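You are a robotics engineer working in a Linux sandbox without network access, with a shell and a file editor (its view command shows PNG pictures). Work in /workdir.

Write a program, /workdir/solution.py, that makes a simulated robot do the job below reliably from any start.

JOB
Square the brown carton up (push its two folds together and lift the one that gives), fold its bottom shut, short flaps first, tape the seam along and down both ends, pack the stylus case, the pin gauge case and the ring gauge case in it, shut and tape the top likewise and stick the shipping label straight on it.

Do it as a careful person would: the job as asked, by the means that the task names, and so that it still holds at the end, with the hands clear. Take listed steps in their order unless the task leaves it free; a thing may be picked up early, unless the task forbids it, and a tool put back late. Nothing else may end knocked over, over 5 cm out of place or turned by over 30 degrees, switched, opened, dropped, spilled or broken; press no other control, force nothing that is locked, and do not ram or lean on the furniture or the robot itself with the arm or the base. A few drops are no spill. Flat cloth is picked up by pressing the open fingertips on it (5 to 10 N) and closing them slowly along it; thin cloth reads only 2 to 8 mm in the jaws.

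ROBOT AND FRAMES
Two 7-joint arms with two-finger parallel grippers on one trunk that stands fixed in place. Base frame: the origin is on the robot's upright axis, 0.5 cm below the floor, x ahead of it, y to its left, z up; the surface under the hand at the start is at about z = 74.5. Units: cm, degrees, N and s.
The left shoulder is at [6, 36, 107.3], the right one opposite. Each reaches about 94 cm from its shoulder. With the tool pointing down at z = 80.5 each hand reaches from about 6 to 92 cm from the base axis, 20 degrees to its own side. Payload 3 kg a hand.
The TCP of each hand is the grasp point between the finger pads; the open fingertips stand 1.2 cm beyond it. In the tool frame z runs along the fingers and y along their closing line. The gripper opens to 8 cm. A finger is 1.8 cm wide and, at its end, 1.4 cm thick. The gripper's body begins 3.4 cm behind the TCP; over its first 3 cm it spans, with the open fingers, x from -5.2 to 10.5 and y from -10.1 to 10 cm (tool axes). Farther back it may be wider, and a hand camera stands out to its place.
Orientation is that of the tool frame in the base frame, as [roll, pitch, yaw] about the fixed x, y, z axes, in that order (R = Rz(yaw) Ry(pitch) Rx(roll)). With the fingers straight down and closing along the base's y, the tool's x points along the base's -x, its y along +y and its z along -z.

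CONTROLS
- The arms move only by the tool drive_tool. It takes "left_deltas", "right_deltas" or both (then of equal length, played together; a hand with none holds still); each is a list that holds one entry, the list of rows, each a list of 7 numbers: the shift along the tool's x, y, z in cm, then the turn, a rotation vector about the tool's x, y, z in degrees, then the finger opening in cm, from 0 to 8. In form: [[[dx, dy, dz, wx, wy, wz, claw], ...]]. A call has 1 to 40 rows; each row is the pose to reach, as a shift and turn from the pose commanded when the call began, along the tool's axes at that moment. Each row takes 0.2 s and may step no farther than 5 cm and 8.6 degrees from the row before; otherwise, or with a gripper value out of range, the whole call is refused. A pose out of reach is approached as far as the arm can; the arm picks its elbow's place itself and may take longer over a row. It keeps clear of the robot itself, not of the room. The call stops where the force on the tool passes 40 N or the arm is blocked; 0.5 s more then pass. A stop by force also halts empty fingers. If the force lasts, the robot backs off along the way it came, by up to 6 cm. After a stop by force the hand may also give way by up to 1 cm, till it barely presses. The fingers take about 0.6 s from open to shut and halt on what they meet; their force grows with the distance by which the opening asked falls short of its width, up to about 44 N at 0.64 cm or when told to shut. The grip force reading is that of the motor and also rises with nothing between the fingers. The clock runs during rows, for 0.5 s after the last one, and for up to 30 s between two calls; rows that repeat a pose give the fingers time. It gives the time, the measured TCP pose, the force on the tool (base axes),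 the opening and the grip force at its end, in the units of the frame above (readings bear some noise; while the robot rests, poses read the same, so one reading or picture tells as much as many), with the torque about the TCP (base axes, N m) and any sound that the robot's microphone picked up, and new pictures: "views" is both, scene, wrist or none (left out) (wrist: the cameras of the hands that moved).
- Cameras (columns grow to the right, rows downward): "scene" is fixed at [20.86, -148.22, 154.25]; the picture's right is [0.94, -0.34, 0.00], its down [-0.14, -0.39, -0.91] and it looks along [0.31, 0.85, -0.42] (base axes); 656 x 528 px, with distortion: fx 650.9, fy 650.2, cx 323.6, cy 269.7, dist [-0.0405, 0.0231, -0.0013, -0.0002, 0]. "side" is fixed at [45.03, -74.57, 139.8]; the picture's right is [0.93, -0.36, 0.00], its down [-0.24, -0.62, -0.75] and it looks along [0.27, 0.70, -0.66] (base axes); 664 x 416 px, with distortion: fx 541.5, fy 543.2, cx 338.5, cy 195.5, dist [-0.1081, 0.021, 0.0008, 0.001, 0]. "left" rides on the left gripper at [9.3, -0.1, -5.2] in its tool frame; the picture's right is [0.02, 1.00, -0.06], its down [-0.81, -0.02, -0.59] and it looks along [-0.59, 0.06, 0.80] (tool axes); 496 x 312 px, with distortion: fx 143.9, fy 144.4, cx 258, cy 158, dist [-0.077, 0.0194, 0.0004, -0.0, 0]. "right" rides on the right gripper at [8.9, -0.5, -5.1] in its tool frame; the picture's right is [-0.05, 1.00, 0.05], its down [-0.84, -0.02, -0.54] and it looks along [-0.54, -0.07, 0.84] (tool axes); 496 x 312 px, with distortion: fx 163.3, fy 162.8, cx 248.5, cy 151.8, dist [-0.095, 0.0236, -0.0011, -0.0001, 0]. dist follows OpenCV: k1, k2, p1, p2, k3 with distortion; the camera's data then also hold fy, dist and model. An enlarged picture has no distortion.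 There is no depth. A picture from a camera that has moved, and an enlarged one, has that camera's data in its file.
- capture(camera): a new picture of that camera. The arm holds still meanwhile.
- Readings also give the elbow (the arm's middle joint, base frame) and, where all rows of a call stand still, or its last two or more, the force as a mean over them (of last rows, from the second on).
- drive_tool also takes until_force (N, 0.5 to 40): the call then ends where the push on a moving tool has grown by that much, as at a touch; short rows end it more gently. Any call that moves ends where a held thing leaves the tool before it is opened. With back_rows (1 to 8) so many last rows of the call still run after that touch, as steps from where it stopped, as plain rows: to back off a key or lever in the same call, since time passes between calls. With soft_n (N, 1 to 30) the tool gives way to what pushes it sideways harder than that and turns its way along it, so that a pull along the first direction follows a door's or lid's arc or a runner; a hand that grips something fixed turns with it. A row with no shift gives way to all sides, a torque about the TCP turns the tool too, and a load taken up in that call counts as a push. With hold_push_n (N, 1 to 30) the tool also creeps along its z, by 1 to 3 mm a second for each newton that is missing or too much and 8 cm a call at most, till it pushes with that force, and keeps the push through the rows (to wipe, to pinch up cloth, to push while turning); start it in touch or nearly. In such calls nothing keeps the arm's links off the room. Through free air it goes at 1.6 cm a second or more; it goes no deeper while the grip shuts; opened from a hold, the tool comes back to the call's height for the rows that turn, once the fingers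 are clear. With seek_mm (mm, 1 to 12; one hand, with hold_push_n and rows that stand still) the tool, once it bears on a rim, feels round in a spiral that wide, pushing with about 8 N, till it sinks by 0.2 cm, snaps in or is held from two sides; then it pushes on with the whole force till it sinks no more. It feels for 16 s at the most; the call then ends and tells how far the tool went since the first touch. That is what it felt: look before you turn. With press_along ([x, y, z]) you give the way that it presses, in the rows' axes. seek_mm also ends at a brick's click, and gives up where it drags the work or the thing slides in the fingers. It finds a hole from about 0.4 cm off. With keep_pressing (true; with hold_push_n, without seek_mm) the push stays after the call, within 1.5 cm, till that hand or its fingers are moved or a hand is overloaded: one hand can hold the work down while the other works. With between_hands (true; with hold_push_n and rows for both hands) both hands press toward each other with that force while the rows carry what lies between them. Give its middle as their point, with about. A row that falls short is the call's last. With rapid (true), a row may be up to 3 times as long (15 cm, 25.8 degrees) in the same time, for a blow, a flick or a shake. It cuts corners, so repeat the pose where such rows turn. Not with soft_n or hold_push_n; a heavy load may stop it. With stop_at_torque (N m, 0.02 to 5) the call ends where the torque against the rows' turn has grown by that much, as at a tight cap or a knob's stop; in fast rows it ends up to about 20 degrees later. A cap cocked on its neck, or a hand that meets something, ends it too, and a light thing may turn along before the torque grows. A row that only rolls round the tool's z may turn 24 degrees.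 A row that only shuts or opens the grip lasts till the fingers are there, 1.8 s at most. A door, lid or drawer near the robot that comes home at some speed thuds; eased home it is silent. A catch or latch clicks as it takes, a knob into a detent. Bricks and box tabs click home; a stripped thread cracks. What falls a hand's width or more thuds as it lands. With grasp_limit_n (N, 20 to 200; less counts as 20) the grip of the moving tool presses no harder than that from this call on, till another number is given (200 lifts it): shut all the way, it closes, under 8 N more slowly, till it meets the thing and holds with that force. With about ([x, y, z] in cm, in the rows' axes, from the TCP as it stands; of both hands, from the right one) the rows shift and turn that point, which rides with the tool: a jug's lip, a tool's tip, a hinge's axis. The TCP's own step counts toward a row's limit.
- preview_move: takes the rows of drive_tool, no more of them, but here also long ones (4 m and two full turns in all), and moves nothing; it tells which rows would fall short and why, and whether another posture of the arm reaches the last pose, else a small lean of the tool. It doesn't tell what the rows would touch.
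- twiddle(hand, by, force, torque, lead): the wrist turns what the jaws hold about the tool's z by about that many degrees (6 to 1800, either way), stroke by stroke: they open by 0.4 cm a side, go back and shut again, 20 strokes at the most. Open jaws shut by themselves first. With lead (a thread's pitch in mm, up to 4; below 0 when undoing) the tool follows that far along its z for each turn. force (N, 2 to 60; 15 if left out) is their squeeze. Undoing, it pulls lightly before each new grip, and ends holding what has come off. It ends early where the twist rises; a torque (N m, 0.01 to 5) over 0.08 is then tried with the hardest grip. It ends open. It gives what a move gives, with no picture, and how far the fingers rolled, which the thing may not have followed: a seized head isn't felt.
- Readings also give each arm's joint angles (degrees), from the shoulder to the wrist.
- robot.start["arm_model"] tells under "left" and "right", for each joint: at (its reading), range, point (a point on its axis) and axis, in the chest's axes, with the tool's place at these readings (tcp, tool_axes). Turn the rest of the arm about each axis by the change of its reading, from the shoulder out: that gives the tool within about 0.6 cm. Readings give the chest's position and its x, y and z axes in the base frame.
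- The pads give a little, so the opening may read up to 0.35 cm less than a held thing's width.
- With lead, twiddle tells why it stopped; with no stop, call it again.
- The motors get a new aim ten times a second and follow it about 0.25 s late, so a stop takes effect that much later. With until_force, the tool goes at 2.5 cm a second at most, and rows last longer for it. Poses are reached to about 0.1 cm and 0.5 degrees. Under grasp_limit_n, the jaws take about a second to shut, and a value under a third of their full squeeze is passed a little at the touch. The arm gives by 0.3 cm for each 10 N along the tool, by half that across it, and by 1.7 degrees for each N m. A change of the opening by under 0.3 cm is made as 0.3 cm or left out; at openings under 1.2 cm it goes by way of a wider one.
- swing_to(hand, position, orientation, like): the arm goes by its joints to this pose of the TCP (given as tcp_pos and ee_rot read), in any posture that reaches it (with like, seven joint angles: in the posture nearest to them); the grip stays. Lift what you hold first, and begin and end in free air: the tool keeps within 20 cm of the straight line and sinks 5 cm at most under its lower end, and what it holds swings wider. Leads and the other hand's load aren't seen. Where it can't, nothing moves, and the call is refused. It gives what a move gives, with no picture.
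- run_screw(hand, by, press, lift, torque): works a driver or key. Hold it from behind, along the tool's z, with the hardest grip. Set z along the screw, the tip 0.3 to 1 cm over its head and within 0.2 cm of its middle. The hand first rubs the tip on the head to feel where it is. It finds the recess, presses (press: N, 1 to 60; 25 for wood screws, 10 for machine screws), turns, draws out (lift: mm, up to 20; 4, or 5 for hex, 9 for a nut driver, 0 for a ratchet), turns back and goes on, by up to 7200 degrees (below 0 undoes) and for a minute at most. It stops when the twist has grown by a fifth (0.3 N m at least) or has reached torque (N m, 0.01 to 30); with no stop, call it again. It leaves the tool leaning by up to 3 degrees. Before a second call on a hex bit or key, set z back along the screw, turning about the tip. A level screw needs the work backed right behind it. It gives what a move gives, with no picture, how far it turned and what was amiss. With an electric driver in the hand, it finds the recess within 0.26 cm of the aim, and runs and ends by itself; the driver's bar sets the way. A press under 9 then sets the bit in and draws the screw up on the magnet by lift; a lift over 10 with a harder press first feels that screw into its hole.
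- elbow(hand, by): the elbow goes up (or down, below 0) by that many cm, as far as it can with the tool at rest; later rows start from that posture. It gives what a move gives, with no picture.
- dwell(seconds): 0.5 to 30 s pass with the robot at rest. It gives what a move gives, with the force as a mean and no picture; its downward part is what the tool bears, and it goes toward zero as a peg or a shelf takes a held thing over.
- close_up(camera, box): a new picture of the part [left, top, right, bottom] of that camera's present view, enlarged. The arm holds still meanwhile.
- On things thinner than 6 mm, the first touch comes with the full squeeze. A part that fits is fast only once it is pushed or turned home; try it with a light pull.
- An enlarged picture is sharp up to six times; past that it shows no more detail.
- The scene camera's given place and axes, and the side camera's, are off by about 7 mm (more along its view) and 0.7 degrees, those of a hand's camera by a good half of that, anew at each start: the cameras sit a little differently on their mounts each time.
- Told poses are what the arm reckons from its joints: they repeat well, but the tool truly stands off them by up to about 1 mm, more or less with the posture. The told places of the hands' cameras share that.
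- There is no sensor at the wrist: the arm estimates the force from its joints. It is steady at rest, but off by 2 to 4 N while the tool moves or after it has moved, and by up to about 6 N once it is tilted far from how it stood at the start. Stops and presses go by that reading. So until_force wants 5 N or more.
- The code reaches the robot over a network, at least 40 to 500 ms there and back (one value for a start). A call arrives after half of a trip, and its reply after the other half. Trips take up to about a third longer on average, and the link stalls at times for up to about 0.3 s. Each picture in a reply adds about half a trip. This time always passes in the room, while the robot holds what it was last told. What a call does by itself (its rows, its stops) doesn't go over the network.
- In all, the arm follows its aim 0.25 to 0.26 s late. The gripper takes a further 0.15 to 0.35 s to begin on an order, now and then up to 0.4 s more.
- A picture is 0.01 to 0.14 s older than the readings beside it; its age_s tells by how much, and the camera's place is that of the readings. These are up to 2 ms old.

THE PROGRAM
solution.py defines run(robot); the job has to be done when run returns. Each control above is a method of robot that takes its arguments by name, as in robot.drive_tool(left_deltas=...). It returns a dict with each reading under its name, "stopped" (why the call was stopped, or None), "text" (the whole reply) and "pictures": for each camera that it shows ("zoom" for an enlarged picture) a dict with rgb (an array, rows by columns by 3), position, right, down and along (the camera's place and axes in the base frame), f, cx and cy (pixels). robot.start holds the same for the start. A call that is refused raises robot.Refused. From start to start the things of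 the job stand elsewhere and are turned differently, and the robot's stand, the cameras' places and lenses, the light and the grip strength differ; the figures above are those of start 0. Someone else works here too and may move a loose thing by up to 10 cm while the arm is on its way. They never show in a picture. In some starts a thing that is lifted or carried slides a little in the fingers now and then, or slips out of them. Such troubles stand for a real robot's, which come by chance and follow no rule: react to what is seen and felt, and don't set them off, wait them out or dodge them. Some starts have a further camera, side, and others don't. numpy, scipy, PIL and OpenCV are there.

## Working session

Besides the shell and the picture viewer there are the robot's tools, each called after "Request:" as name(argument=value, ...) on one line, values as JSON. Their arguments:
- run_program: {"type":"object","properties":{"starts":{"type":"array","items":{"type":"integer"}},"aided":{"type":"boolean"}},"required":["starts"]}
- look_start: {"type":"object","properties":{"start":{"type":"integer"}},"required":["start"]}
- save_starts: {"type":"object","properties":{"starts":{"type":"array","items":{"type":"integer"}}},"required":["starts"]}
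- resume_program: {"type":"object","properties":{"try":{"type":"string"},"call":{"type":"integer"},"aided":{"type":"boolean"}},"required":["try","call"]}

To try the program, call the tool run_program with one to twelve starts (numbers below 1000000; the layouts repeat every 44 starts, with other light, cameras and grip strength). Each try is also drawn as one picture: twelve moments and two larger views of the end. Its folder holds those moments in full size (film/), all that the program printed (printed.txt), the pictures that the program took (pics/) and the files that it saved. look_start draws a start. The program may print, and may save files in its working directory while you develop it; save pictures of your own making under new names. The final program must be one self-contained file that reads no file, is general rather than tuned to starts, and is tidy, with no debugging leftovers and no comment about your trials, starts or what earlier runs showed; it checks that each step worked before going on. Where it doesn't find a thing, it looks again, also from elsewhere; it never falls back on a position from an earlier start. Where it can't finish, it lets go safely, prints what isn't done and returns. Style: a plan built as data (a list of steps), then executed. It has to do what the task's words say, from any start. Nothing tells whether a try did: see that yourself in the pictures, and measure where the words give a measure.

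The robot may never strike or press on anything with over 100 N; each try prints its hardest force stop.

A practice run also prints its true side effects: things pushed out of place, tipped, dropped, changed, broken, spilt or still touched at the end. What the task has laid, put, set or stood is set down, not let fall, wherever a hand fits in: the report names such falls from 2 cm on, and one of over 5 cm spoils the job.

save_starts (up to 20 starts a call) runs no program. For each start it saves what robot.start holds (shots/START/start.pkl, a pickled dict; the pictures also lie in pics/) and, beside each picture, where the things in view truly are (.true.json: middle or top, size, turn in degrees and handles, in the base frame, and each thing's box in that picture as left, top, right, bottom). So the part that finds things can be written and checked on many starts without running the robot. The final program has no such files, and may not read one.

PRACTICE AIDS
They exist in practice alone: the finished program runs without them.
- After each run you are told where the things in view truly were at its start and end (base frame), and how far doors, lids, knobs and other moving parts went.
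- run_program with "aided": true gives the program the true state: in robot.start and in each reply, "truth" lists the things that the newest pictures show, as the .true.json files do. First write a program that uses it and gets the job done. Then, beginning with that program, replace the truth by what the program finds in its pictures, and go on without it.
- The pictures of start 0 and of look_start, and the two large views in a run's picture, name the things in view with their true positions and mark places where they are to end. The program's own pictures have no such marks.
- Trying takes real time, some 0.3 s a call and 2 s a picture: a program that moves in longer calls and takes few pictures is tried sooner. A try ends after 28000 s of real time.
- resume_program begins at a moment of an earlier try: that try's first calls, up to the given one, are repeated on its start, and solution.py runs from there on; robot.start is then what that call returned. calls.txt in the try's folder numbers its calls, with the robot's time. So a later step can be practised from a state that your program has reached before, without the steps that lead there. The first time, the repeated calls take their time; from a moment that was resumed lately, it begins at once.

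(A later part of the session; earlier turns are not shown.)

```bash
cd /workdir && cat src/45_ways.py src/50_bench.py
```

```text
# ---------------------------------------------------------------- the hands' stations, in the carton's frame

def placed(frame, stations):
    """Stations (pose, opening) of a frame, in the base frame."""
    if isinstance(stations, dict):
        return {hand: placed(frame, way) for hand, way in stations.items()}
    if isinstance(stations, list):
        return [placed(frame, station) for station in stations]
    return frame @ stations[0], stations[1]


def moved(station, by):
    return shifted(station[0], by), station[1]


def touching(turn, point, push):
    """The pose in which the fingertips' foremost edge pushes on a point."""
    edge = turn @ [.7 * np.sign(round(turn[:, 0] @ push, 6)), 0, 1]
    return pose(point - .2 * push - edge, turn)


def eyeing(target, yaw, slant, distance):
    """The pose whose camera looks at a target along a yaw, slanted out of the vertical."""
    turn = rot(Z, yaw) @ rot(Y, 34 - slant) @ down(0)
    return pose(target - distance * (heading(yaw) * sin(slant) - Z * cos(slant)) - turn @ CAMERA, turn)


def stop_fold(size, squeeze, corner=0):
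    """The left fingers as a stop for the lower fold. The carton only buckles open if they meet its very middle."""
    height, lean = (np.interp(corner, (12, 60, 76), run) for run in ((.5, .9, 2.2), (10, 20, 27)))
    turn = rot(Y, -lean) @ down(0)
    return pose([squeeze - (size.length + size.width) / 2, 0, height] - turn @ [-.75, 0, 1.05], turn), 4


def lift_fold(size, corner, offset):
    """The edge of the right hand's outer pad on the fold that gives."""
    lean, opening = np.interp(corner, (12, 56, 76), (10, 24, 11)), np.interp(corner, (12, 64), (8, 4))
    fold = np.array([(size.length - size.width) / 2 + size.width * cos(corner), 0, .4 + size.width * sin(corner)])
    turn = axes(-X * sin(lean) - Z * cos(lean), -Y)
    return pose(fold + offset - turn @ [0, -opening / 2, FINGERTIP], turn), opening


def raise_tube(size, corner, tilt, lift, bend=0):
    """The right hand on a short bottom flap of the carton while that is tipped upright. It may bend the flap at first."""
    across = heading(max(corner, 62))
    pinch = pose((size.length / 2 + .2 / sin(corner)) * X + (size.width / 2 - 5.2) * heading(corner) + (size.tube - 1.1) * Z,
                 rot(across, bend * ramp(tilt, 40, 80)) @ axes(-Z - across, -across))
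    return shifted(tipped(size, corner, tilt) @ pinch, lift * Z)


def push_short(size, rim, hand, bend, off=0.):
    """One fingertip rolls on a short flap, the other stands round the sharp corner so that the carton can't turn away.

    The fingertip bears beside the flap's middle until the carton is square, and nearer to it from then on.
    At the top of the carton, which is square already, both fingertips bear on the flap."""
    inward, opening = -SIDE[hand] * X, size.width / 2 - 1.5 + np.clip(off - 1.2, 0, 1.5)
    along, push = inward * sin(bend) + Z * cos(bend), inward * cos(bend) - Z * sin(bend)
    turn = leaning(inward, 68)
    aside, yaw = (2.2, np.interp(bend, (17, 40), (10, -1))) if rim > size.height + 1 else (-opening / 2, 0)
    hinge = (rim - .4) * Z + SIDE[hand] * ([size.length / 2 + .2, aside, 0] + opening / 2 * heading(90 + yaw))
    edge = hinge + 3.2 * along - (.4 + off + 1.4 * sin(max(22 - bend, 0))) * push
    return pose(edge - turn @ [-.7, 0, 1], rot(Z, yaw) @ turn), opening


def hold_down(span, flap, rest, last, side):
    """The way of a hand whose two fingertips follow the edges of two facing flaps down from their rest.

    Where the edges stand farther apart than the fingertips, one of them is brought in first."""
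    def edge(y, bend):
        return y * (span / 2 + .2) * Y + rot(X, y * bend) @ [0, .2 * y, flap - .1] - .45 * Z

    def gap(first, second):
        return edge(side, first) - edge(-side, second)

    def astride(first, second):
        across = gap(first, second)
        return pose(edge(side, first) - across / 2, axes(side * np.cross(across, X), -X)) @ pose(-FINGERTIP * Z)
    ahead = next((bend for bend in np.arange(rest, 75) if np.linalg.norm(gap(bend, rest)) < 9.1), 75)
    poised = shifted(astride(ahead, rest), -edge(side, ahead))
    bends = [(max(bend, ahead), bend) for bend in rest + (last - rest) * np.linspace(0, 1, 32) ** 2]
    gaps = np.linalg.norm([gap(*pair) for pair in bends], axis=1)
    return ([(pose(edge(side, bend), rot(X, -6 * side)) @ poised, 8) for bend in np.linspace(rest - 2, ahead, 6)]
            + [(astride(*pair), opening) for pair, opening in zip(bends, np.clip(8 + gaps - gaps[0], 1.5, 8))])


def hold_shorts(size, rim, rest=60):
    return placed(level(0, max(size.width / 2 - 4.2, 2.85), rim - .4, -90), hold_down(size.length, size.flap, rest, 95, -1))


def hold_longs(size, rim, rest=40):
    """The hand leans away from the carton's middle, to leave room for the arm with the gun."""
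    lean = pose(FINGERTIP * Z, rot(Y, -6)) @ pose(-FINGERTIP * Z)
    way = placed(pose([1.8 - size.length / 2, 0, rim]), hold_down(size.width, size.flap, rest, 90, 1))
    return [(T @ lean, opening) for T, opening in way]


def ride_long(size, rim, hand, bend, off=None):
    """A hand's fingers lying on a long flap's edge. They bear down on it, which keeps the carton from tipping."""
    inward = -SIDE[hand] * Y
    along, push = inward * sin(bend) + Z * cos(bend), inward * cos(bend) - Z * sin(bend)
    turn = leaning(inward, np.interp(bend, (10, 45, 70, 90), (86, 72, 62, 46)))
    off = -np.interp(bend, (12, 30, 50, 80), (.8, .5, .3, .2)) if off is None else off
    point = -(size.width / 2 + .2) * inward + (rim + off) * Z + size.flap * along - .2 * push
    return pose(point - turn @ [-.9, 0, .2], turn), 8


def roll_tape(grasp, x, z, tilt, y=0, lean=0):
    """The right hand with the gun upright, or leaning toward its plate, and the middle of its roller at x, y and z."""
    turn = rot(X, -lean) @ rot(Y, tilt) @ np.column_stack([-Z, X, -Y])
    return pose([x, y, z] - turn @ ROLLER, turn) @ grasp, 0


def lay_gun(turn, slope):
    """The right hand on the butt of the gun that slopes down to its head; in the frame in which the gun comes to lie."""
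    return pose(24.5 * X + rot(Y, slope) @ (BUTT - 24.5 * X), rot(Y, -min(.6 * slope, 36)) @ turn)


def tape_course(size, rim):
    """The roller's course: in from the right, up half the far wall, along the seam, down half the near wall and out.

    It just clears each face; how far it has to be pressed on is felt."""
    end, aside = size.length / 2 + .4, -size.width / 2 - 9
    far, above, near, low = end + 1.25, rim + 1.5, -end - 2.1, rim - size.height / 2 + .5
    return {'in': [(far + 2, 12, 2, aside, 25), (far + 2, 12, 2)],
            'start': [(far + 2, low, 2), (far, low, 2)],
            'up': [(far, low, 2), (far - .35, rim - .2, 2)],
            'onto': [(far - .6, above, -3), (end - 2.6, above, -11)],
            'along': [(-end, above, -11)],
            'round': [(-end - .7, above, -25), (near + .2, rim + .6, -58), (near, rim - .8, -65)],
            'down': [(near, rim - .8, -65), (near, low, -74)],
            'cut': [(near, low, tilt) for tilt in (-65, -55, -45, -32)],
            'out': [(near - 3, low, -32), (near - 3, 12, -32, aside, 25)]}


def steady(size, rim):
    """The left hand just over a long flap, leaning so far that the gun passes its camera."""
    return touching(leaning(-Y, 62), np.array([1, size.width / 2 - 1, rim + .3]), -Z), 7


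def hold_label(tilt):
    """The left hand on the label's free end, which is bent up; in the label's frame."""
    return pose(-1.9 * X, axes(X * cos(tilt) - Z * sin(tilt), Y)) @ pose(-3.4 * Z)


def peel_label(*shifts):
    return [shifted(hold_label(35), [along, 0, up]) for along, up in shifts]


def label_place(size):
    """The label lies along the seam, mostly on the right flap and so near the end that the hand can hang over it."""
    return pose([min(9.1 - size.length / 2, 0), 4.9 - size.width / 2, size.height + .15])


def lay_label():
    """The left hand lets the hanging label down on its far edge and sinks round that edge."""
    laid = hold_label(38)
    arc = [5.7 * X + np.interp(slope, (12, 35), (10.55, 10.95)) * (Z * sin(slope) - X * cos(slope)) for slope in (49, 40, 30, 20)]
    return [(pose(place, laid[:3, :3]), 0) for place in (arc[0] + 3 * Z, *arc, laid[:3, 3])]


def pin_label():
    """The right hand just over the label's edge, leaning so far that it passes under the left one."""
    return touching(leaning(heading(105), 65), np.array([2.5, -2.7, .3]), -Z), 0


def roll_over(size, hand, turn, roll, lift, off):
    """The hands astride two opposite corners, while the carton is turned and rolled about that diagonal.

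    Only the pads hold on the card, and on a corner they touch it however the fingers are tilted."""
    corner, inward = np.array([size.length / 2 + .4, size.width / 2 + .4, 0]), -SIDE[hand] * heading(45)
    tilt, height = (np.interp(roll, (0, 180), run) for run in ((35, -20), (size.flap + 1.8, size.height - 1.3)))
    fingers = axes(inward * cos(tilt) - Z * sin(tilt), -Z)
    hold = pose(SIDE[hand] * corner + (1.5 - off - .85 * abs(sin(tilt))) * inward - FINGERTIP * fingers[:, 2], fingers)
    return pose((height + lift) * Z, rot(Z, turn) @ rot(corner, roll)) @ hold, 3


def top_flap(size, hand, long):
    """The frame of the hinge of the short or long top flap that a hand works on; its x points outward."""
    outward = SIDE[hand] * (-Y if long else X)
    return pose((size[long] / 2 + .2) * outward + (size.height + .4 * long - .2) * Z, rot(Z, bearing(outward)))


def spread_flap(size, hand, long, flare, off=0.):
    """The fingertips inside a top flap, bending it outward."""
    push, _, along = rot(Y, flare).T
    point = (size.flap - 1.8) * along - (.2 + off) * push
    return top_flap(size, hand, long) @ touching(rot(Y, 20) @ down(180), point, push), 5


def gather_flap(size, hand, long, flare, off=0.):
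    """Nearly upright fingers on the edge of a spread flap. From beneath they would lift the carton instead."""
    lean, overlap = np.interp(flare, (-25, 10, 40, 75), (22, 8, 8, 22)), np.interp(flare, (30, 70), (1.5, 2.3))
    turn = rot(Y, lean) @ down(180)
    edge = size.flap * rot(Y, flare)[:, 2] - overlap * rot(Y, min(flare, lean))[:, 2] + (.2 + off) * X
    return top_flap(size, hand, long) @ pose(edge - turn @ [-.9, 0, FINGERTIP], turn), 5


def berths(size, name, grasp, values):
    """The two poses, facing either way, in which a hand brings a case nearest to its place on the carton's floor.

    The cases lie across the carton in a row. The gripper is too long to enter, but tilted it dips in with one end."""
    widths = {case: values[4] * CASES[case][1] for case in CASES}
    gap = min((size.length - sum(widths.values()) - 1) / 2, 3)
    length, width, _ = measures(name, values)
    end = size.length / 2 - gap - widths[name] / 2
    x = {STYLI: end, PINS: -end, RING: (widths[PINS] - widths[STYLI]) / 2}[name]
    points = np.r_[apply(grasp, hand_points(width + .7)), KINDS[name].shape(np.r_[0, 0, 0, 0, values[4:]])[0]]
    across = np.linspace(-1, 1, 5) * max((size.width - length) / 2 - 1.2, 0)
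    for yaw in (90, -90):
        frames = np.array([pose([x, y, 0], rot(X, hang) @ rot(Y, roll) @ rot(Z, yaw))
                           for y, hang, roll in product(across, range(-33, 34, 3), range(-21, 22, 3))])
        swept = spread(frames, points)
        out = abs(swept[..., :2]) - np.divide(size[:2], 2) + .2
        below = np.where(out > 0, size.height + np.array([0, .4]) + .1 * np.minimum(out, size.flap), FLOOR).max(-1)
        lifts = (below - swept[..., 2]).max(1)
        yield shifted(frames[lifts.argmin()], lifts.min() * Z) @ grasp


# What a stage of the work needs: the hands' stations, the points that loads sweep, those that have to be on the
# bench, the spots (x, y, yaw) to choose from, further points where no case may lie, those that the next stage would
# sweep on the same spot, and how little and how far an arm may be stretched.
NOWHERE = np.zeros((0, 3))
Needs = namedtuple('Needs', 'stations swept footing spots room later reach', defaults=[NOWHERE, NOWHERE, (27, 66)])


def spots_at(first_yaw, last_yaw):
    return block(range(40, 78, 2), range(-40, 21, 2), range(first_yaw, last_yaw + 1, 6))


def needs_to_open(size):
    half, stand = (size.length + size.width) / 2, pose([(cos(57) - 1) * size.width / 2, 0, 0])
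    footing = block(np.linspace(-half, half, 18), np.linspace(-size.tube / 2, size.tube / 2, 13), (0,))
    return Needs({LEFT: [stop_fold(size, -2), stop_fold(size, 0, 60), stop_fold(size, -3, 76)],
                  RIGHT: [lift_fold(size, 2, 2 * X), lift_fold(size, 64, X), lift_fold(size, 130, -Z)]
                  + [(stand @ raise_tube(size, 57, tilt, 0) @ pose(-3 * Z), 3) for tilt in (90, 45, 0)]},
                 np.r_[footing, block((-half - 4,), np.linspace(-12, 12, 13), (4,))], footing * .85, spots_at(-122, -50))


def footing_of(size, margin=0.):
    return block(np.linspace(-1, 1, 12), np.linspace(-1, 1, 9), (0,)) * [size.length / 2 + margin, size.width / 2 + margin, 0]


def needs_for_shorts(size, rim):
    stations = {hand: [push_short(size, rim, hand, 0, 4), push_short(size, rim, hand, 110)] for hand in HANDS}
    return Needs(stations, footing_of(size, 3), footing_of(size, 3), spots_at(60, 108))


def needs_to_seal(size, rim):
    course = [station for part in tape_course(size, rim).values() for station in (part[0], part[-1])]
    stations = {hand: [ride_long(size, rim, hand, bend) for bend in (0, 90)] for hand in HANDS}
    stations[LEFT] += [hold_shorts(size, rim)[-1], hold_longs(size, rim)[-1], steady(size, rim)]
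    stations[RIGHT] += [roll_tape(gun_grasp(droop=droop), *station) for station, droop in product(course, (8, 17))]
    gun = np.concatenate([apply(roll_tape(np.eye(4), *station)[0], np.concatenate(GUN_PARTS)) for station in course])
    turning = lowest(sweep(sum(needs_to_turn(size).stations.values(), []))) if rim > size.height + 1 else NOWHERE
    spots = spots_at(-6, 18)
    x, y, yaw = spots.T
    arms_pass = (x >= 52) & (np.maximum(yaw - 22, -16) <= y) & (y <= np.minimum(yaw, 2))
    return Needs(stations, np.r_[footing_of(size, 3), gun], footing_of(size, 4), spots[arms_pass], turning, turning, (19.3, 68))


def needs_to_turn(size):
    steps = (0, 0, 0, 3.5), (40, 90, 10, 0), (30, 180, 0, 3.5)
    stations = {hand: [roll_over(size, hand, *step) for step in steps] for hand in HANDS}
    return Needs(stations, footing_of(size, 3), footing_of(size, 4), spots_at(-12, 30), reach=(21, 68))


def needs_to_pack(size):
    stations = {hand: [station for long in (0, 1) for station in (
        spread_flap(size, hand, long, 0), spread_flap(size, hand, long, 140), gather_flap(size, hand, long, 80, 2))]
        for hand in HANDS}
    stations[LEFT] += [(pose([x, 0, 18], down(90)), 0) for x in (-8, 8)]
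    room = np.concatenate([drum(x, 0, size.width + 5, (0,)) for x in (-3, 3)] + [footing_of(size, 5)])
    return Needs(stations, footing_of(size, 5), footing_of(size, 2), spots_at(114, 150), room)


def needs_to_label(size, label):
    """Spots from which the carton doesn't block the way to the label on its feeder."""
    stations = placed(label_place(size), {LEFT: lay_label(), RIGHT: [pin_label(), moved(pin_label(), [2, -12, 3])]})
    hand = lowest(sweep((label @ T, 3) for T in peel_label((-4, -1.3), (0, -1.3))))
    spots = spots_at(-18, 18)
    gaps = [np.max(abs(apply(inverse(level(x, y, label[2, 3] - FEEDER_TOP, yaw)), hand)) - np.multiply(size, [.5, .5, 1]), 1).min()
            for x, y, yaw in spots]
    return Needs(stations, footing_of(size, 1), footing_of(size, 2), spots[(np.array(gaps) > 3.5) & (spots[:, 0] >= 48)])


# ---------------------------------------------------------------- room on the bench

def cells(points):
    return tuple(np.clip(np.int32(points[..., k] - AREA[0, 0, k] + .5), 0, AREA.shape[k] - 1) for k in (0, 1))


def lowest(points):
    """The lowest of the points over each patch of ground."""
    points = points[np.argsort(points[:, 2])]
    return points[np.unique(np.floor(points[:, :2] / 1.5), axis=0, return_index=True)[1]]


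def sweep(stations):
    return np.concatenate([apply(T, hand_points(opening)) for T, opening in stations])


def strain(hand, tools, shortest, longest):
    """By how much the worst of some poses is too near to the shoulder or too far from it."""
    lengths = stretch(hand, tools)
    return np.maximum(np.maximum(shortest - lengths, lengths - longest), 0).max(-1)


class Bench:
    """What stands where on the bench, and where there is room to work."""

    def __init__(self, z, edge, leaflet, clutter, things):
        self.z, self.edge, self.clutter, self.things = z, edge, clutter, things
        frame, half = leaflet
        self.leaflet = [apply(frame, block((0, 4), (-half, half), (k - 1.5, k))) for k in np.arange(1.5, 29, 1.5)]
        self.clutter &= self.heights(self.bulk(things), 6) <= z

    def bulk(self, names):
        return [body for name in names for body in KINDS[name].bulk(self.things[name])]

    def fixtures(self):
        return self.leaflet + self.bulk(name for name in self.things if name not in CASES)

    def cases(self):
        return [name for name in CASES if name in self.things]

    def heights(self, bodies, margin):
        """How high the bodies reach within a margin of each cm of the area."""
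        tops = np.zeros(AREA.shape[:2], np.float32)
        for body in sorted(bodies, key=lambda body: body[:, 2].max()):
            hull = cv2.convexHull(np.int32((body - AREA[0, 0])[:, 1::-1] * 16))
            cv2.fillConvexPoly(tops, hull, float(body[:, 2].max()), shift=4)
        return cv2.dilate(tops, cv2.getStructuringElement(cv2.MORPH_ELLIPSE, (2 * margin + 1,) * 2))

    def crowding(self, bodies, points, margins=(1, 2, 4)):
        """For each set of points, the share of the margins round the bodies that it enters."""
        at = cells(points)
        return np.mean([(self.heights(bodies, m)[at] + m / 2 > points[..., 2]).any(-1) for m in margins], 0)

    def overhang(self, points):
        return np.maximum(self.edge[1] - points @ self.edge[0], 0).max(-1)

    def trouble(self, points, room):
        """What it costs to sweep each set of points: fixtures must stay clear, cases in the room have to be set aside."""
        return (40 * self.crowding(self.fixtures(), points) ** 3
                + sum(4 * self.crowding(self.bulk([name]), room, (2, 2, 2, 4)) for name in self.cases()))

    def in_the_way(self, points):
        return [name for name in self.cases() if self.crowding(self.bulk([name]), points, (2,))]

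    def spot(self, needs, present, symmetry):
        """The best (x, y, yaw) for a stage of the work, and the points that the stage sweeps there."""
        spots = needs.spots.copy()
        frames = np.array([level(x, y, self.z, yaw) for x, y, yaw in spots])
        costs = (((spots[:, 2] - spots[:, 2].mean()) / 25) ** 2 + ((spots[:, 1] + 10) / 20) ** 2
                 + 4 * self.overhang(spread(frames, needs.footing)))
        spots[:, 2] = present[2] + wrap(spots[:, 2] - present[2], symmetry)
        effort = np.linalg.norm((spots - present) / [1, 1, 5], axis=1)
        spots[effort < 1.6] = present
        costs += .08 * effort + (effort >= 1.6)
        for hand, stations in needs.stations.items():
            costs += strain(hand, frames[:, None] @ np.array([T for T, _ in stations]), *needs.reach) ** 2 / 2
        points = lowest(np.r_[needs.swept, sweep(needs.stations[LEFT] + needs.stations[RIGHT])])
        few, room = np.argsort(costs)[:1500], np.r_[points, needs.room]
        costs = (costs[few] + self.trouble(spread(frames[few], points), spread(frames[few], room))
                 + 4 * self.crowding(self.fixtures(), spread(frames[few], needs.later), (2, 2, 4)))
        x, y, yaw = best = spots[few[costs.argmin()]]
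        self.cost = costs.min()  # dev
        return best, apply(level(x, y, self.z, yaw), room)

    def route(self, start, goal, footing):
        """Frames that slide a footing from one (x, y, yaw) to another, if need be turning it on a third spot."""
        def steps(*stops):
            return np.concatenate([np.linspace(a, b, 9)[1:] for a, b in zip(stops, stops[1:])])
        routes = [steps(*np.linspace(start, goal, 4))]
        for via in (start + goal)[:2] / 2 + block(range(-15, 16, 3), range(-18, 19, 3), (0,))[:, :2]:
            routes.append(steps(start, np.r_[via, start[2]], np.r_[via, goal[2]], goal))
        routes = np.array(routes)
        frames = np.array([[level(x, y, self.z, yaw) for x, y, yaw in route] for route in routes])
        points = spread(frames[:, 1:], footing).reshape(len(routes), -1, 3)
        costs = (.1 * np.linalg.norm(np.diff(routes[..., :2], axis=1), axis=2).sum(1) + self.trouble(points, points)
                 + 40 * (self.heights(self.fixtures(), 0)[cells(points)] > self.z).sum(1) ** .5
                 + 4 * self.overhang(frames[..., :3, 3] - 9 * self.edge[0]))
        return list(frames[costs.argmin()]), points[costs.argmin()]

    def free_places(self, swept, bodies):
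        """Places for a case on bare bench or mat, clear of swept points and bodies, each with its room."""
        taken = self.clutter | (self.heights(self.fixtures() + bodies, 2) > 0) | (AREA @ self.edge[0] < self.edge[1])
        low = np.zeros_like(taken)
        low[cells(swept[swept[:, 2] < self.z + 7])] = True
        room, distance = ndimage.distance_transform_edt(~taken), ndimage.distance_transform_edt(~low)
        free = ((room >= 7) & (distance >= 10))[::2, ::2]
        return AREA[::2, ::2][free] + self.z * Z, (np.minimum(room, 10) + np.minimum(distance, 24) / 3)[::2, ::2][free]
```

```bash
cd /workdir && cat src/60_job.py
```

```text
# ---------------------------------------------------------------- looking, travelling and carrying

def twist(hand, T):
    """By how many degrees a pose turns the wrist farther than is easy."""
    arm = bearing(T[:3, 3] - SHOULDER[hand])
    return max(abs(wrap(SIDE[hand] * (bearing(np.cross(T[:3, 1], Z)) - arm) + 30)) - 110, 0)


def underway(A, B, share):
    """A pose between two others that never turns the hand through facing backward."""
    a, b = (cv2.Rodrigues(T[:3, :3] @ down(0).T)[0] for T in (A, B))
    return pose(A[:3, 3] + share * (B[:3, 3] - A[:3, 3]), cv2.Rodrigues(a + share * (b - a))[0] @ down(0))


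def likely(name, known, matches, scale=50):
    """Matches of a thing, marked down by how far they are from where it was."""
    return [(score - min(change(name, known, values) / scale, .25), values) for score, values in matches]


class Load(namedtuple('Load', 'name grasp values')):
    """A thing in a hand, with the hand's pose in the thing's frame and the values with which it lay."""

    def bodies(self):
        return [apply(inverse(self.grasp), body) for body in KINDS[self.name].bulk(np.r_[0, 0, 0, 0, self.values[4:]])]


class Worker:
    """Knows the bench and the carton, and moves the hands and the things about between them."""

    def __init__(self, robot):
        self.rig = Rig(robot)
        self.bench = self.size = self.carton = None
        self.state, self.rim = 'flat', 0
        self.held, self.lost, self.gun_home = {}, [], None
        self.flap_bends = cycle((0, 15, -15))

    def shape(self, state):
        return flat_carton if state == 'flat' else open_carton(self.size, self.rim, state == 'lying')

    def bodies(self):
        return self.shape(self.state)(self.carton)

    def frame(self, yaw=None):
        """The carton's frame; of its two likes the one that points nearest to a yaw."""
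        if yaw is not None:
            self.carton[2] = yaw + wrap(self.carton[2] - yaw, 180)
        return frame_of(self.carton)

    def way_to(self, hand, station):
        """A way for a hand and its load over the top of everything on the bench."""
        ceiling = max(np.concatenate(self.bodies())[:, 2].max(), self.carton[3] + 8) + 3 + 2.5 * (hand in self.held)
        start, (goal, opening) = self.rig.aim[hand], station
        points = np.concatenate([hand_points(8)] + (self.held[hand].bodies() if hand in self.held else []))

        def raised(T, longest):
            return within(hand, shifted(T, max(ceiling - apply(T, points)[:, 2].min(), 0) * Z), longest)
        A, B = raised(start, 69), raised(goal, 69)
        return [A] + [(raised(underway(A, B, k / 4), 66), opening) for k in (1, 2, 3)] + [B, goal]

    def low_way(self, hand, station):
        """A way that only just clears what stands on the bench. The gun is too heavy to be carried over the work."""
        points = np.r_[hand_points(8), skin(self.held[hand].bodies())]
        way = np.array([within(hand, underway(self.rig.aim[hand], station[0], share), 68) for share in np.linspace(0, 1, 11)])
        swept = spread(way, points)
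        tops = np.maximum(self.bench.heights(self.others(GUN), 2), self.bench.z)[cells(swept)]
        lifts = ndimage.maximum_filter((tops + 5.5 - swept[..., 2]).max(1).clip(0), 3)
        return [within(hand, shifted(T, lift * Z), 69) for T, lift in zip(way, lifts)] + [station]

    def travel(self, goals):
        """Take hands to their stations. An arm that can't follow in a line, or gets wound up, goes by its joints."""
        rig, pace = self.rig, (14, 30) if self.held else (20, 42)
        ways = {hand: self.way_to(hand, goal) for hand, goal in goals.items() if max(apart(rig.aim[hand], goal[0])) > .5}

        def unwind(hand):
            high = within(hand, shifted(ways[hand][-2], 13 * Z), 64)
            with suppress(OutOfReach):
                rig.move({hand: within(hand, shifted(rig.aim[hand], (high - rig.aim[hand])[2, 3] * Z), 69)}, *pace)
            rig.swing(hand, high)
        heavy = [hand for hand, load in self.held.items() if load.name == GUN]
        try:
            if ways:
                rig.move({hand: self.low_way(hand, goals[hand]) if hand in heavy else way for hand, way in ways.items()}, *pace)
            hands = [hand for hand in ways if rig.winding(hand)[0] > 125 and hand not in heavy]
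            for hand in hands:
                with suppress(Refusal):
                    unwind(hand)
        except OutOfReach:
            hands = sorted(ways, key=lambda hand: -goals[hand][0][2, 3])
            for hand in hands:
                self.travel({hand: goals[hand]}) if len(hands) > 1 else unwind(hand)
        for hand in hands:
            if max(apart(rig.aim[hand], goals[hand][0])) > .5:
                rig.move({hand: [(ways[hand][-2], goals[hand][1]), ways[hand][-1]]}, *pace)
        if any(np.linalg.norm(rig.force(hand)) > 20 for hand in ways):
            raise Failed('a hand has met something on its way')

    def lookout(self, hand, aside=0):
        """Where a hand waits and watches the carton."""
        x, y, _, z = self.carton[:4]
        place = [max(x - 18, 38), y + SIDE[hand] * (28 + aside), z + 40]
        return pose(place, rot(Z, -35 * SIDE[hand]) @ rot(Y, -16) @ down(0)), 0

    def reach(self, hand, goal, opening, route=()):
        """Take one hand to a pose, while the other keeps out of its way and clear of a route of the carton."""
        other = OTHER[hand]
        across = [goal[1, 3]] + [frame[1, 3] + 6 * SIDE[other] for frame in route]
        aside = max(0, *(SIDE[other] * (y - self.carton[1]) + 4 for y in across))
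        self.travel({hand: (goal, opening), other: self.lookout(other, aside)})

    def rest(self):
        self.travel({hand: self.lookout(hand) for hand in HANDS})
        for hand in HANDS:
            if self.rig.winding(hand).max() > 75:
                self.rig.swing(hand, self.rig.aim[hand])

    def watch(self, slack=(0, 0, 0), states=()):
        """Step back and see how the carton and the things stand now.

        Slack is for the carton's corners and flaps, and states are others that it may have got into."""
        def match(state):
            _, start = search(self.shape(state), self.carton, 'card', views, radius, range(-turn, turn + 1, 6), cell=1)
            return *fit(self.shape(state), start, (3, 3, 15, 0, *slack), 'card', views, (3, 2, 1.4, 1, .6, .4)), state
        for back, radius, turn, enough in ((0, 12, 36, .5), (1, 20, 36, .45), (1.5, 32, 90, .37)):
            self.rest()
            if back:
                self.rig.move({hand: shifted(self.rig.aim[hand], np.multiply([-3, 4 * SIDE[hand], 7], back)) for hand in HANDS})
            views = [self.rig.look(hand) for hand in HANDS]
            support, values, state = strongest(map(match, (self.state, *states)))
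            self.report('carton', support, values, self.shape(state), views)
            if support > enough:
                self.carton, self.state = values, state
                return self.review(views)
        raise Failed('the carton does not stand as it should')

    def report(self, *_):
        pass

    def without(self, views, name):
        """The views with the carton and all things but one left out."""
        things = self.bench.things
        others = self.bodies() + self.bench.bulk(set(things) - {name, FEEDER}) + KINDS[FEEDER].shape(things[FEEDER])
        return [view.without(others) for view in views]

    def review(self, views):
        """Follow the loose things that are no longer where they were."""
        for name in set(self.bench.things) - {FEEDER}:
            kind, values = KINDS[name], self.bench.things[name]
            clear = [view for view in self.without(views, name) if view.read(view.clear, skin(kind.shape(values))).mean() > .9]
            if clear:
                here, there = (find_near(kind, values, clear, radius) for radius in (1, 13))
                if there[0] > max(here[0] + .15, .45):
                    self.bench.things[name] = there[1]
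                    self.report(name + ' moved', *there, kind.shape, clear)

    def sight(self, hand, name):
        """Look at a thing from a hand near it, and tell how far it is from lying as it did."""
        kind, known = KINDS[name], self.bench.things[name]
        view, = self.without([self.rig.look(hand)], name)
        matches = [find_near(kind, known, [view], 2), *find_fallen(kind, known, [view.without(self.bench.leaflet)], 16)]
        score, values = self.identify(name, likely(name, known, matches), [hand])
        if score < (.9 if change(name, known, values) < 1.5 else 1):
            self.seek(name, (score, values))
            return np.inf
        values[2] = known[2] + wrap(values[2] - known[2], symmetry_of(kind, values))
        self.bench.things[name] = values
        return change(name, known, values)

    def seek(self, name, *doubtful):
        """Search the whole bench for a better match of a thing, and tell whether it is clearly seen."""
        kind, known, views = KINDS[name], self.bench.things[name], self.without(self.overview(), name)
        matches = find_anywhere(kind, views, self.carton, True) + find_fallen(kind, known, views, 26)
        best = self.identify(name, likely(name, known, matches, 300), hidden=self.bodies())
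        score, self.bench.things[name] = strongest([best, *doubtful])
        return score > 1.1

    def vantages(self, name):
        """For each hand the pose from which it sees a thing best past the carton, as (cost, hand, pose)."""
        points = np.concatenate(KINDS[name].bulk(self.bench.things[name]))[::3]
        middle, forms = (points.min(0) + points.max(0)) / 2, np.array(list(product(range(-60, 61, 15), range(10, 56, 5))))
        for hand in HANDS:
            tools = np.array([eyeing(middle, bearing(middle - SHOULDER[hand]) + turn, slant, 36) for turn, slant in forms])
            rays = np.linspace(points, spread(tools, CAMERA[None]), 20, axis=2)
            costs = (self.hindrance(hand, tools, 8, name) + 10 * self.bench.crowding(self.bodies(), rays, (1,)).mean(1)
                     + strain(hand, tools[:, None], 30, 64) + abs(forms) @ [.01, .04] + .5 * (hand == LEFT))
            yield costs.min(), hand, tools[costs.argmin()]

    def overview(self):
        """Pictures of the whole bench from both hands, the near part first."""
        views = []
        for pitch in (-8, 18):
            stations = {hand: (pose([38, 24 * SIDE[hand] - 4, 119], rot(Z, yaw) @ rot(Y, -pitch) @ down(0)), 0)
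                        for hand, yaw in ((LEFT, -20), (RIGHT, 0))}
            self.rig.move(stations) if views or self.carton is None else self.travel(stations)
            views += [self.rig.look(hand) for hand in HANDS]
        return views

    def identify(self, name, matches, hands=HANDS, hidden=()):
        """Pick a thing out of its matches: the best ones are refined in enlarged pictures, which add to their scores."""
        def examine(score, values):
            self.report(name, score, values, kind.shape, [])
            colour = kind.colours[int(values[5])]
            views = [self.rig.look(hand, np.concatenate(kind.shape(values))).without(hidden) for hand in hands]
            support, values = strongest(fit(kind.shape, start, [1, 1, 10, 0, .05], colour, views, (1, .6, .4, .3))
                                        for start in (values, search(kind.shape, values, colour, views, 3, range(-12, 13, 4))[1]))
            self.report(name, support, values, kind.shape, views)
            return score + support, values
        kind, matches = KINDS[name], sorted(matches, key=lambda match: -match[0])
        rivals = [(score, values) for k, (score, values) in enumerate(matches)
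                  if score > matches[0][0] - .25 and all(change(name, better, values) > 2 for _, better in matches[:k])]
        best = strongest(examine(*rival) for rival in rivals[:5])
        self.report(name + ' found', *best, None, [])
        return best

    # ------------------------------------------------------------ loose things

    def others(self, name):
        return self.bench.leaflet + self.bodies() + self.bench.bulk(set(self.bench.things) - {name})

    def hindrance(self, hand, tools, opening, name):
        """What speaks against each of some poses of a hand at a thing."""
        tools, bodies = np.array(tools), self.others(name)
        wrists = tools[:, None, :3, 3] - 20.7 * tools[:, None, :3, 2]
        forearms = wrists + np.linspace(.1, .4, 8)[:, None] * (SHOULDER[hand] + 11 * Z - wrists) - 9 * Z
        points = np.concatenate([spread(tools, hand_points(opening)), forearms], 1)
        return (30 * self.bench.crowding(bodies, points, (0, 1, 2)) ** 3 + 30 * (points[..., 2].min(1) < self.bench.z + .2)
                + strain(hand, tools[:, None], 27, 67) ** 3 / 2 + np.array([twist(hand, T) for T in tools]) / 4)

    def grasps(self, name, by=(0, 0)):
        """Ways to take a thing, shifted or not, as (cost, hand, grasp in its frame, opening), the best first."""
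        values = self.bench.things[name] + [*by, 0, 0, 0, 0]
        if name == GUN:
            tool = frame_of(values)[None] @ gun_grasp()
            cost = self.hindrance(RIGHT, tool, 6, name)[0] + 6 * strain(RIGHT, tool, 0, 66) + 99 * values[5]
            return [(cost, RIGHT, gun_grasp(), 6)]
        length, width, height = measures(name, values)
        forms = list(product(range(0, 360, symmetry_of(KINDS[name], values)), range(-45, 21, 5), (0, -12, 12), (-.22, 0, .22)))
        grasps = [level(0, 0, height - .45 + abs(roll) / 30, yaw) @ pose(share * length * X, rot(X, roll) @ rot(Y, -pitch) @ down(0))
                  for yaw, pitch, roll, share in forms]
        awkward = np.array([abs(pitch) / 20 + abs(roll) / 4 + 3 * (share + .22) for _, pitch, roll, share in forms])
        found = []
        for hand, opening in product(HANDS, (min(width + 3, 8), width + 1.4)):
            costs = self.hindrance(hand, frame_of(values) @ grasps, opening, name) + awkward + (opening < width + 2)
            found += [(cost + (hand == RIGHT), hand, grasp, opening) for cost, grasp in zip(costs, grasps)]
        return sorted(found, key=lambda way: way[0])

    def take(self, name):
        """Pick a thing up. Gives the hand."""
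        rig = self.rig
        for hand, load in self.held.items():
            if load.name == name:
                return hand
        for _ in range(8):
            cost, hand, grasp, opening = self.grasps(name)[0]
            if cost > 11:
                self.free_up(name)
                continue
            goal = frame_of(self.bench.things[name]) @ grasp
            self.reach(hand, within(hand, shifted(goal @ pose(-4 * Z), (11 if name == GUN else 5) * Z), 69), 8)
            if self.sight(hand, name) > 1.5:
                continue
            values = self.bench.things[name]
            goal = frame_of(values) @ grasp
            rig.move({hand: [(goal @ pose(-4 * Z), opening)] * 3}, 8)
            if not rig.move({hand: goal}, 6, until_force=12):
                widths = np.array([measures(name, np.r_[values[:5], over])[1] for over in (0, 1)])
                if abs(rig.clasp(hand, measures(name, values)[1]) / widths - 1).min() < .22:
                    self.held[hand] = Load(name, grasp, self.bench.things.pop(name))
                    if name == GUN and self.gun_home is None:
                        self.gun_home = values
                    rig.move({hand: shifted(goal @ pose(-2 * Z), 4 * Z)}, 8)
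                    return hand
                rig.grip(hand, opening)
            rig.move({hand: goal @ pose(-5 * Z)})
        raise Failed(f'the {name} could not be picked up')

    def set_down(self, hand, values):
        """Put what a hand holds on the bench."""
        rig, (name, grasp, _) = self.rig, self.held[hand]
        if grasp[0, 2] > .9:
            values = self.lay_over()
        else:
            goal = frame_of(values) @ grasp
            self.reach(hand, shifted(goal, 3 * Z), 0)
            rig.move({hand: shifted(goal, -.15 * Z)}, 2.5, until_force=8)
        rig.grip(hand, min(rig.opening(hand) + 3, 8))
        del self.held[hand]
        self.bench.things[name] = values.copy()
        rig.move({hand: rig.aim[hand] @ pose(-6 * Z)})

    def butt_hold(self, by=(0, 0)):
        """The best way to take the gun, shifted or not, by its handle's end."""
        values = self.bench.things[GUN] + [*by, 0, 0, 0, 0]
        forms = np.array(list(product((0, 180), range(-35, 36, 5), range(-24, 25, 6) if self.gun_home is None else [0])))
        holds = [pose(BUTT + abs(roll) / 30 * Z, rot(X, roll) @ rot(Y, -pitch) @ down(back + 180 * values[5]))
                 for back, pitch, roll in forms]
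        tools = frame_of(values) @ holds
        costs = (self.hindrance(RIGHT, tools, 6, GUN) + abs(forms) @ [.03, .03, .15]
                 + 30 * self.bench.crowding(KINDS[GUN].bulk(values)[1:], spread(tools, hand_points(6)), (1,)))
        return costs.min(), RIGHT, holds[costs.argmin()], 6

    def far_holds(self, name):
        """Ways to drag a thing: with the shut fingertips on its top, or the gun by its handle's end."""
        values = self.bench.things[name]
        length, width, height = measures(name, values)
        frame, tops = frame_of(values), [(3 * abs(share), [share * (length - width), 0, height]) for share in (0, -.4, .4)]
        if name == GUN:
            tops = [(10, [*KINDS[GUN].bulk(np.r_[0, 0, 0, 0, values[4:]])[1].mean(0)[:2] * [.95, .7], 5.8])]
            yield self.butt_hold()
        for hand, (cost, top) in product(HANDS, tops):
            point = apply(frame, top)
            yaw = bearing(point - SHOULDER[hand])
            forms = list(product((0, -30, 30, -60, 60, 90), range(-10, 41, 5)))
            tools = [touching(rot(Z, yaw - SIDE[hand] * turn) @ rot(Y, -pitch) @ down(0), point, -Z) for turn, pitch in forms]
            costs = self.hindrance(hand, tools, 0, name) + np.abs(forms).sum(1) / 30 + cost
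            yield costs.min(), hand, inverse(frame) @ tools[costs.argmin()], 0

    def free_up(self, name):
        """Bring a thing that no hand can pick up to where one can."""
        values, fallen = self.bench.things[name], name == GUN and self.gun_home is not None
        _, hand, hold, opening = min(self.far_holds(name), key=lambda way: way[0])
        eye, above = hand, shifted(frame_of(values) @ hold @ pose(-5 * Z), (14 if name == GUN else 6) * Z)
        if fallen:
            _, eye, above = min(self.vantages(name), key=lambda way: way[0])
        self.reach(eye, within(eye, above, 69), 8)
        if self.sight(eye, name) > 1.5 + fallen:
            return
        if values[5] in (ROLL_UP, ROLL_DOWN):
            self.tip_gun(hand)
        elif fallen and opening:
            self.right_gun(hold)
        else:
            self.draw_near(name, hand, hold, opening)

    def tip_gun(self, hand):
        """Push the gun that stands on edge over onto its plate, in a rising stroke that keeps it from sliding."""
        values = self.bench.things[GUN]
        frame, push = frame_of(values), heading(values[2] + (90 if values[5] == ROLL_UP else -90))
        turn = rot(np.cross(push, Z), 12) @ down(wrap(values[2] + 90, 180))
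        way = [touching(turn, apply(frame, [11.8, 0, 10 + .55 * by]) + by * push, push) for by in (-6.5, 4.5)]
        self.reach(hand, way[0], 2)
        self.rig.move({hand: [way[1], shifted(way[1], 4 * Z)]}, 5)
        values[:2], values[5] = values[:2] + 7 * push[:2], UPRIGHT

    def right_gun(self, hold):
        """Lift the fallen gun by its handle's end, so that it swings down in a light grip, and lay it back right side up."""
        rig, values = self.rig, self.bench.things[GUN]
        goal, yaw = frame_of(values) @ hold, bearing(np.cross(hold[:3, 1], Z))
        self.reach(RIGHT, goal @ pose(-4 * Z), 6)
        if rig.move({RIGHT: goal}, 6, until_force=12) or rig.clasp(RIGHT, measures(GUN, values)[1], grasp_limit_n=20) < 1:
            raise Failed('the tape gun is not between the fingers')
        hanging = pose(BUTT, rot(Y, -90) @ down(yaw + 180 * values[5]))
        self.held[RIGHT] = Load(GUN, hanging, self.bench.things.pop(GUN))
        rig.move({RIGHT: [within(RIGHT, frame_of(values) @ pose([along, 0, up], down(yaw)), 65) for along, up in ((0, 18), (9, 33))]}, 8)
        rig.grip(RIGHT, 0, grasp_limit_n=200)
        self.set_down(RIGHT, self.gun_home)

    def lay_over(self):
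        """Let the hanging gun down on a free spot, its head first. Gives the values with which it comes to lie."""
        bench, turn = self.bench, rot(Y, 90) @ self.held[RIGHT].grasp[:3, :3]
        way = [shifted(lay_gun(turn, 75), 3 * Z)] + [lay_gun(turn, slope) for slope in range(70, -1, -5)]
        spots = np.array([upright_at(*spot, bench.z) for spot in product(range(42, 72, 4), range(-72, -20, 4), range(-60, 121, 20))])
        frames = np.array([frame_of(values) for values in spots])
        points = spread(frames, np.concatenate(GUN_PARTS) * [1.3, 1, 0])
        costs = (sum(self.hindrance(RIGHT, frames @ T, 6, GUN) for T in (way[0], way[7], way[-1], gun_grasp()))
                 + 20 * bench.crowding(self.others(GUN), points, (2, 5, 9)) + bench.clutter[cells(points)].sum(1)
                 + bench.overhang(points - 12 * bench.edge[0]) + np.linalg.norm((spots - self.gun_home)[:, :3] / [20, 20, 60], axis=1))
        way = list(frames[costs.argmin()] @ way)
        self.reach(RIGHT, way[0], 0)
        self.rig.move({RIGHT: way}, 6)
        return spots[costs.argmin()]

    def draw_near(self, name, hand, hold, opening):
        """Drag a thing to where it is easier to take, which is mostly toward the robot."""
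        rig, bench, values = self.rig, self.bench, self.bench.things[name]
        goal, fallen = frame_of(values) @ hold, name == GUN and not opening
        turns, lengths = (range(-180, 180, 20), (8, 14, 22)) if fallen else (range(-80, 81, 20), [14 if opening else 9])
        points = np.r_[lowest(skin(KINDS[name].bulk(values))), sweep([(goal, 0)])]

        def cost(by):
            ways = self.grasps(name, by[:2])[:1] + ([self.butt_hold(by[:2])] if fallen else [])
            return (min(15, *(way[0] for way in ways)) / 10 + bench.overhang(points + by) / 10
                    + bench.crowding(self.others(name), np.linspace(points, points + by, 6)[1:], (0, 0, 1, 3)).sum()
                    + strain(hand, shifted(goal, by)[None], 24, 67) / 3
                    + np.linalg.norm(values[:2] + by[:2] - (self.gun_home if fallen else SHOULDER[hand])[:2]) / 100)
        pull = min((-length * heading(bearing(goal[:3, 3] - SHOULDER[hand]) + turn) for turn, length in product(turns, lengths)), key=cost)
        if fallen:
            self.reach(hand, shifted(goal, 4 * Z), 0)
        if opening:
            rig.move({hand: [(goal @ pose(-4 * Z), opening), goal]}, 6)
            rig.clasp(hand, measures(name, values)[1])
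        else:
            rig.move({hand: [(shifted(goal, 2 * Z), 0)] * 3}, 7)
            rig.shift(hand, -3 * Z, .7, until_force=6)
            rig.shift(hand, (-.2 - .15 * fallen) * Z)
        rig.shift(hand, pull, 5)
        rig.grip(hand, opening)
        rig.shift(hand, 4 * Z)
        values[:2] += pull[:2]

    def set_aside(self, name, swept):
        """Put a case down where the work doesn't sweep."""
        hand = self.take(name)
        start = self.held[hand].values
        places, room = self.bench.free_places(swept, self.bodies() + self.bench.bulk(self.bench.cases()))
        costs = np.linalg.norm(places - [52, 26 * SIDE[hand], self.bench.z], axis=1) / 8 - room
        options = [(costs[k], np.r_[places[k, :2], start[2] + turn, start[3:]])
                   for k in np.argsort(costs)[:60] for turn in range(-90, 91, 30)] + [(20, start)]
        tools = [frame_of(values) @ self.held[hand].grasp for _, values in options]
        costs = (self.hindrance(hand, tools, 8, name) + [cost for cost, _ in options]
                 + [abs(bearing(np.cross(T[:3, 1], Z))) / 60 for T in tools])
        self.set_down(hand, options[costs.argmin()][1])

    # ------------------------------------------------------------ the carton's place

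    def settle(self, needs, slack=(0, 0, 0)):
        """Bring the carton to a spot with room for the next stage, setting aside cases that are in the way."""
        flat = self.state == 'flat'
        for _ in range(8):
            start = self.carton[:3].copy()
            goal, swept = self.bench.spot(needs, start, 360 if flat else 180)
            there = np.allclose(goal, start)
            self.report('spot', self.bench.cost, goal, None, [])
            if not there:
                footing = lowest(apply(inverse(self.frame()), skin(self.bodies()))) * [1, 1, 0]
                route, crossed = self.bench.route(start, goal, footing)
                swept = np.r_[swept, crossed]
            cases = self.bench.in_the_way(swept)
            if cases:
                self.set_aside(min(cases, key=lambda name: self.grasps(name)[0][0]), swept)
            elif there:
                return
            else:
                (self.drag if flat or self.carton[6] > 75 else self.lead)(route)
                self.carton[:3] = goal
            self.watch(slack)
        raise Failed('no room could be made for the carton')

    def best_hold(self, holds, route):
        """The hand and the hold on the carton that follow a route most easily."""
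        def cost(choice):
            hand, hold = choice
            tools = np.array([self.frame()] + route) @ hold
            return (self.hindrance(hand, tools, 8, None).max() + strain(hand, tools, 27, 55) / 10
                    + max(abs(bearing(np.cross(T[:3, 1], Z))) for T in tools) / 90)
        return min(product(HANDS, holds), key=cost)

    def drag(self, route):
        """Slide the flat or the shut carton along, with the open fingertips pressed on its middle.

        It only follows a turn while it slides, so it is turned in small circles. While it stands on its flaps,
        the fingertips bestride the seam to keep it from tipping."""
        rig, top = self.rig, (self.rim or .8 + .035 * self.size.width) + FINGERTIP
        yaws = range(0, 360, 180 if self.rim > self.size.height + 1 else 20)
        hand, hold = self.best_hold([pose(top * Z, down(yaw)) for yaw in yaws], route)
        self.reach(hand, shifted(self.frame() @ hold, 1.5 * Z), 8, route)
        rig.move({hand: shifted(self.frame() @ hold, -.45 * Z)}, 2)
        frames = [blend(A, B, share) for A, B in zip([self.frame()] + route, route)
                  for share in np.linspace(0, 1, int(apart(A, B)[1] / 2.5) + 2)[1:]]
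        frames = [shifted(frame, heading(22 * apart(self.frame(), frame)[1]) - X) for frame in frames] + route[-1:]
        rig.move({hand: [shifted(frame @ hold, -.45 * Z) for frame in frames]}, 7, 25)
        rig.shift(hand, 4 * Z)

    def lead(self, route):
        """Slide the standing carton along by one of its long flaps."""
        rig, size = self.rig, self.size
        aside = (size.width / 2 + .2) * sin(self.carton[4]) - (size.flap - 1.2) * sin(self.carton[6])
        holds = [pose([0, side * aside, self.rim + size.flap - 1.2], down(yaw)) for side in (1, -1) for yaw in (0, 180)]
        hand, hold = self.best_hold(holds, route)
        self.reach(hand, shifted(self.frame() @ hold, 4 * Z), 4, route)
        rig.move({hand: self.frame() @ hold}, 6)
        if not .15 < rig.grip(hand, 0) < .9:
            raise Failed('the flap is not between the fingers')
        rig.move({hand: [shifted(frame @ hold, .5 * Z) for frame in [self.frame()] + route] + [route[-1] @ hold]}, 7, 25)
        rig.grip(hand, 4)
        rig.shift(hand, 5 * Z)
```

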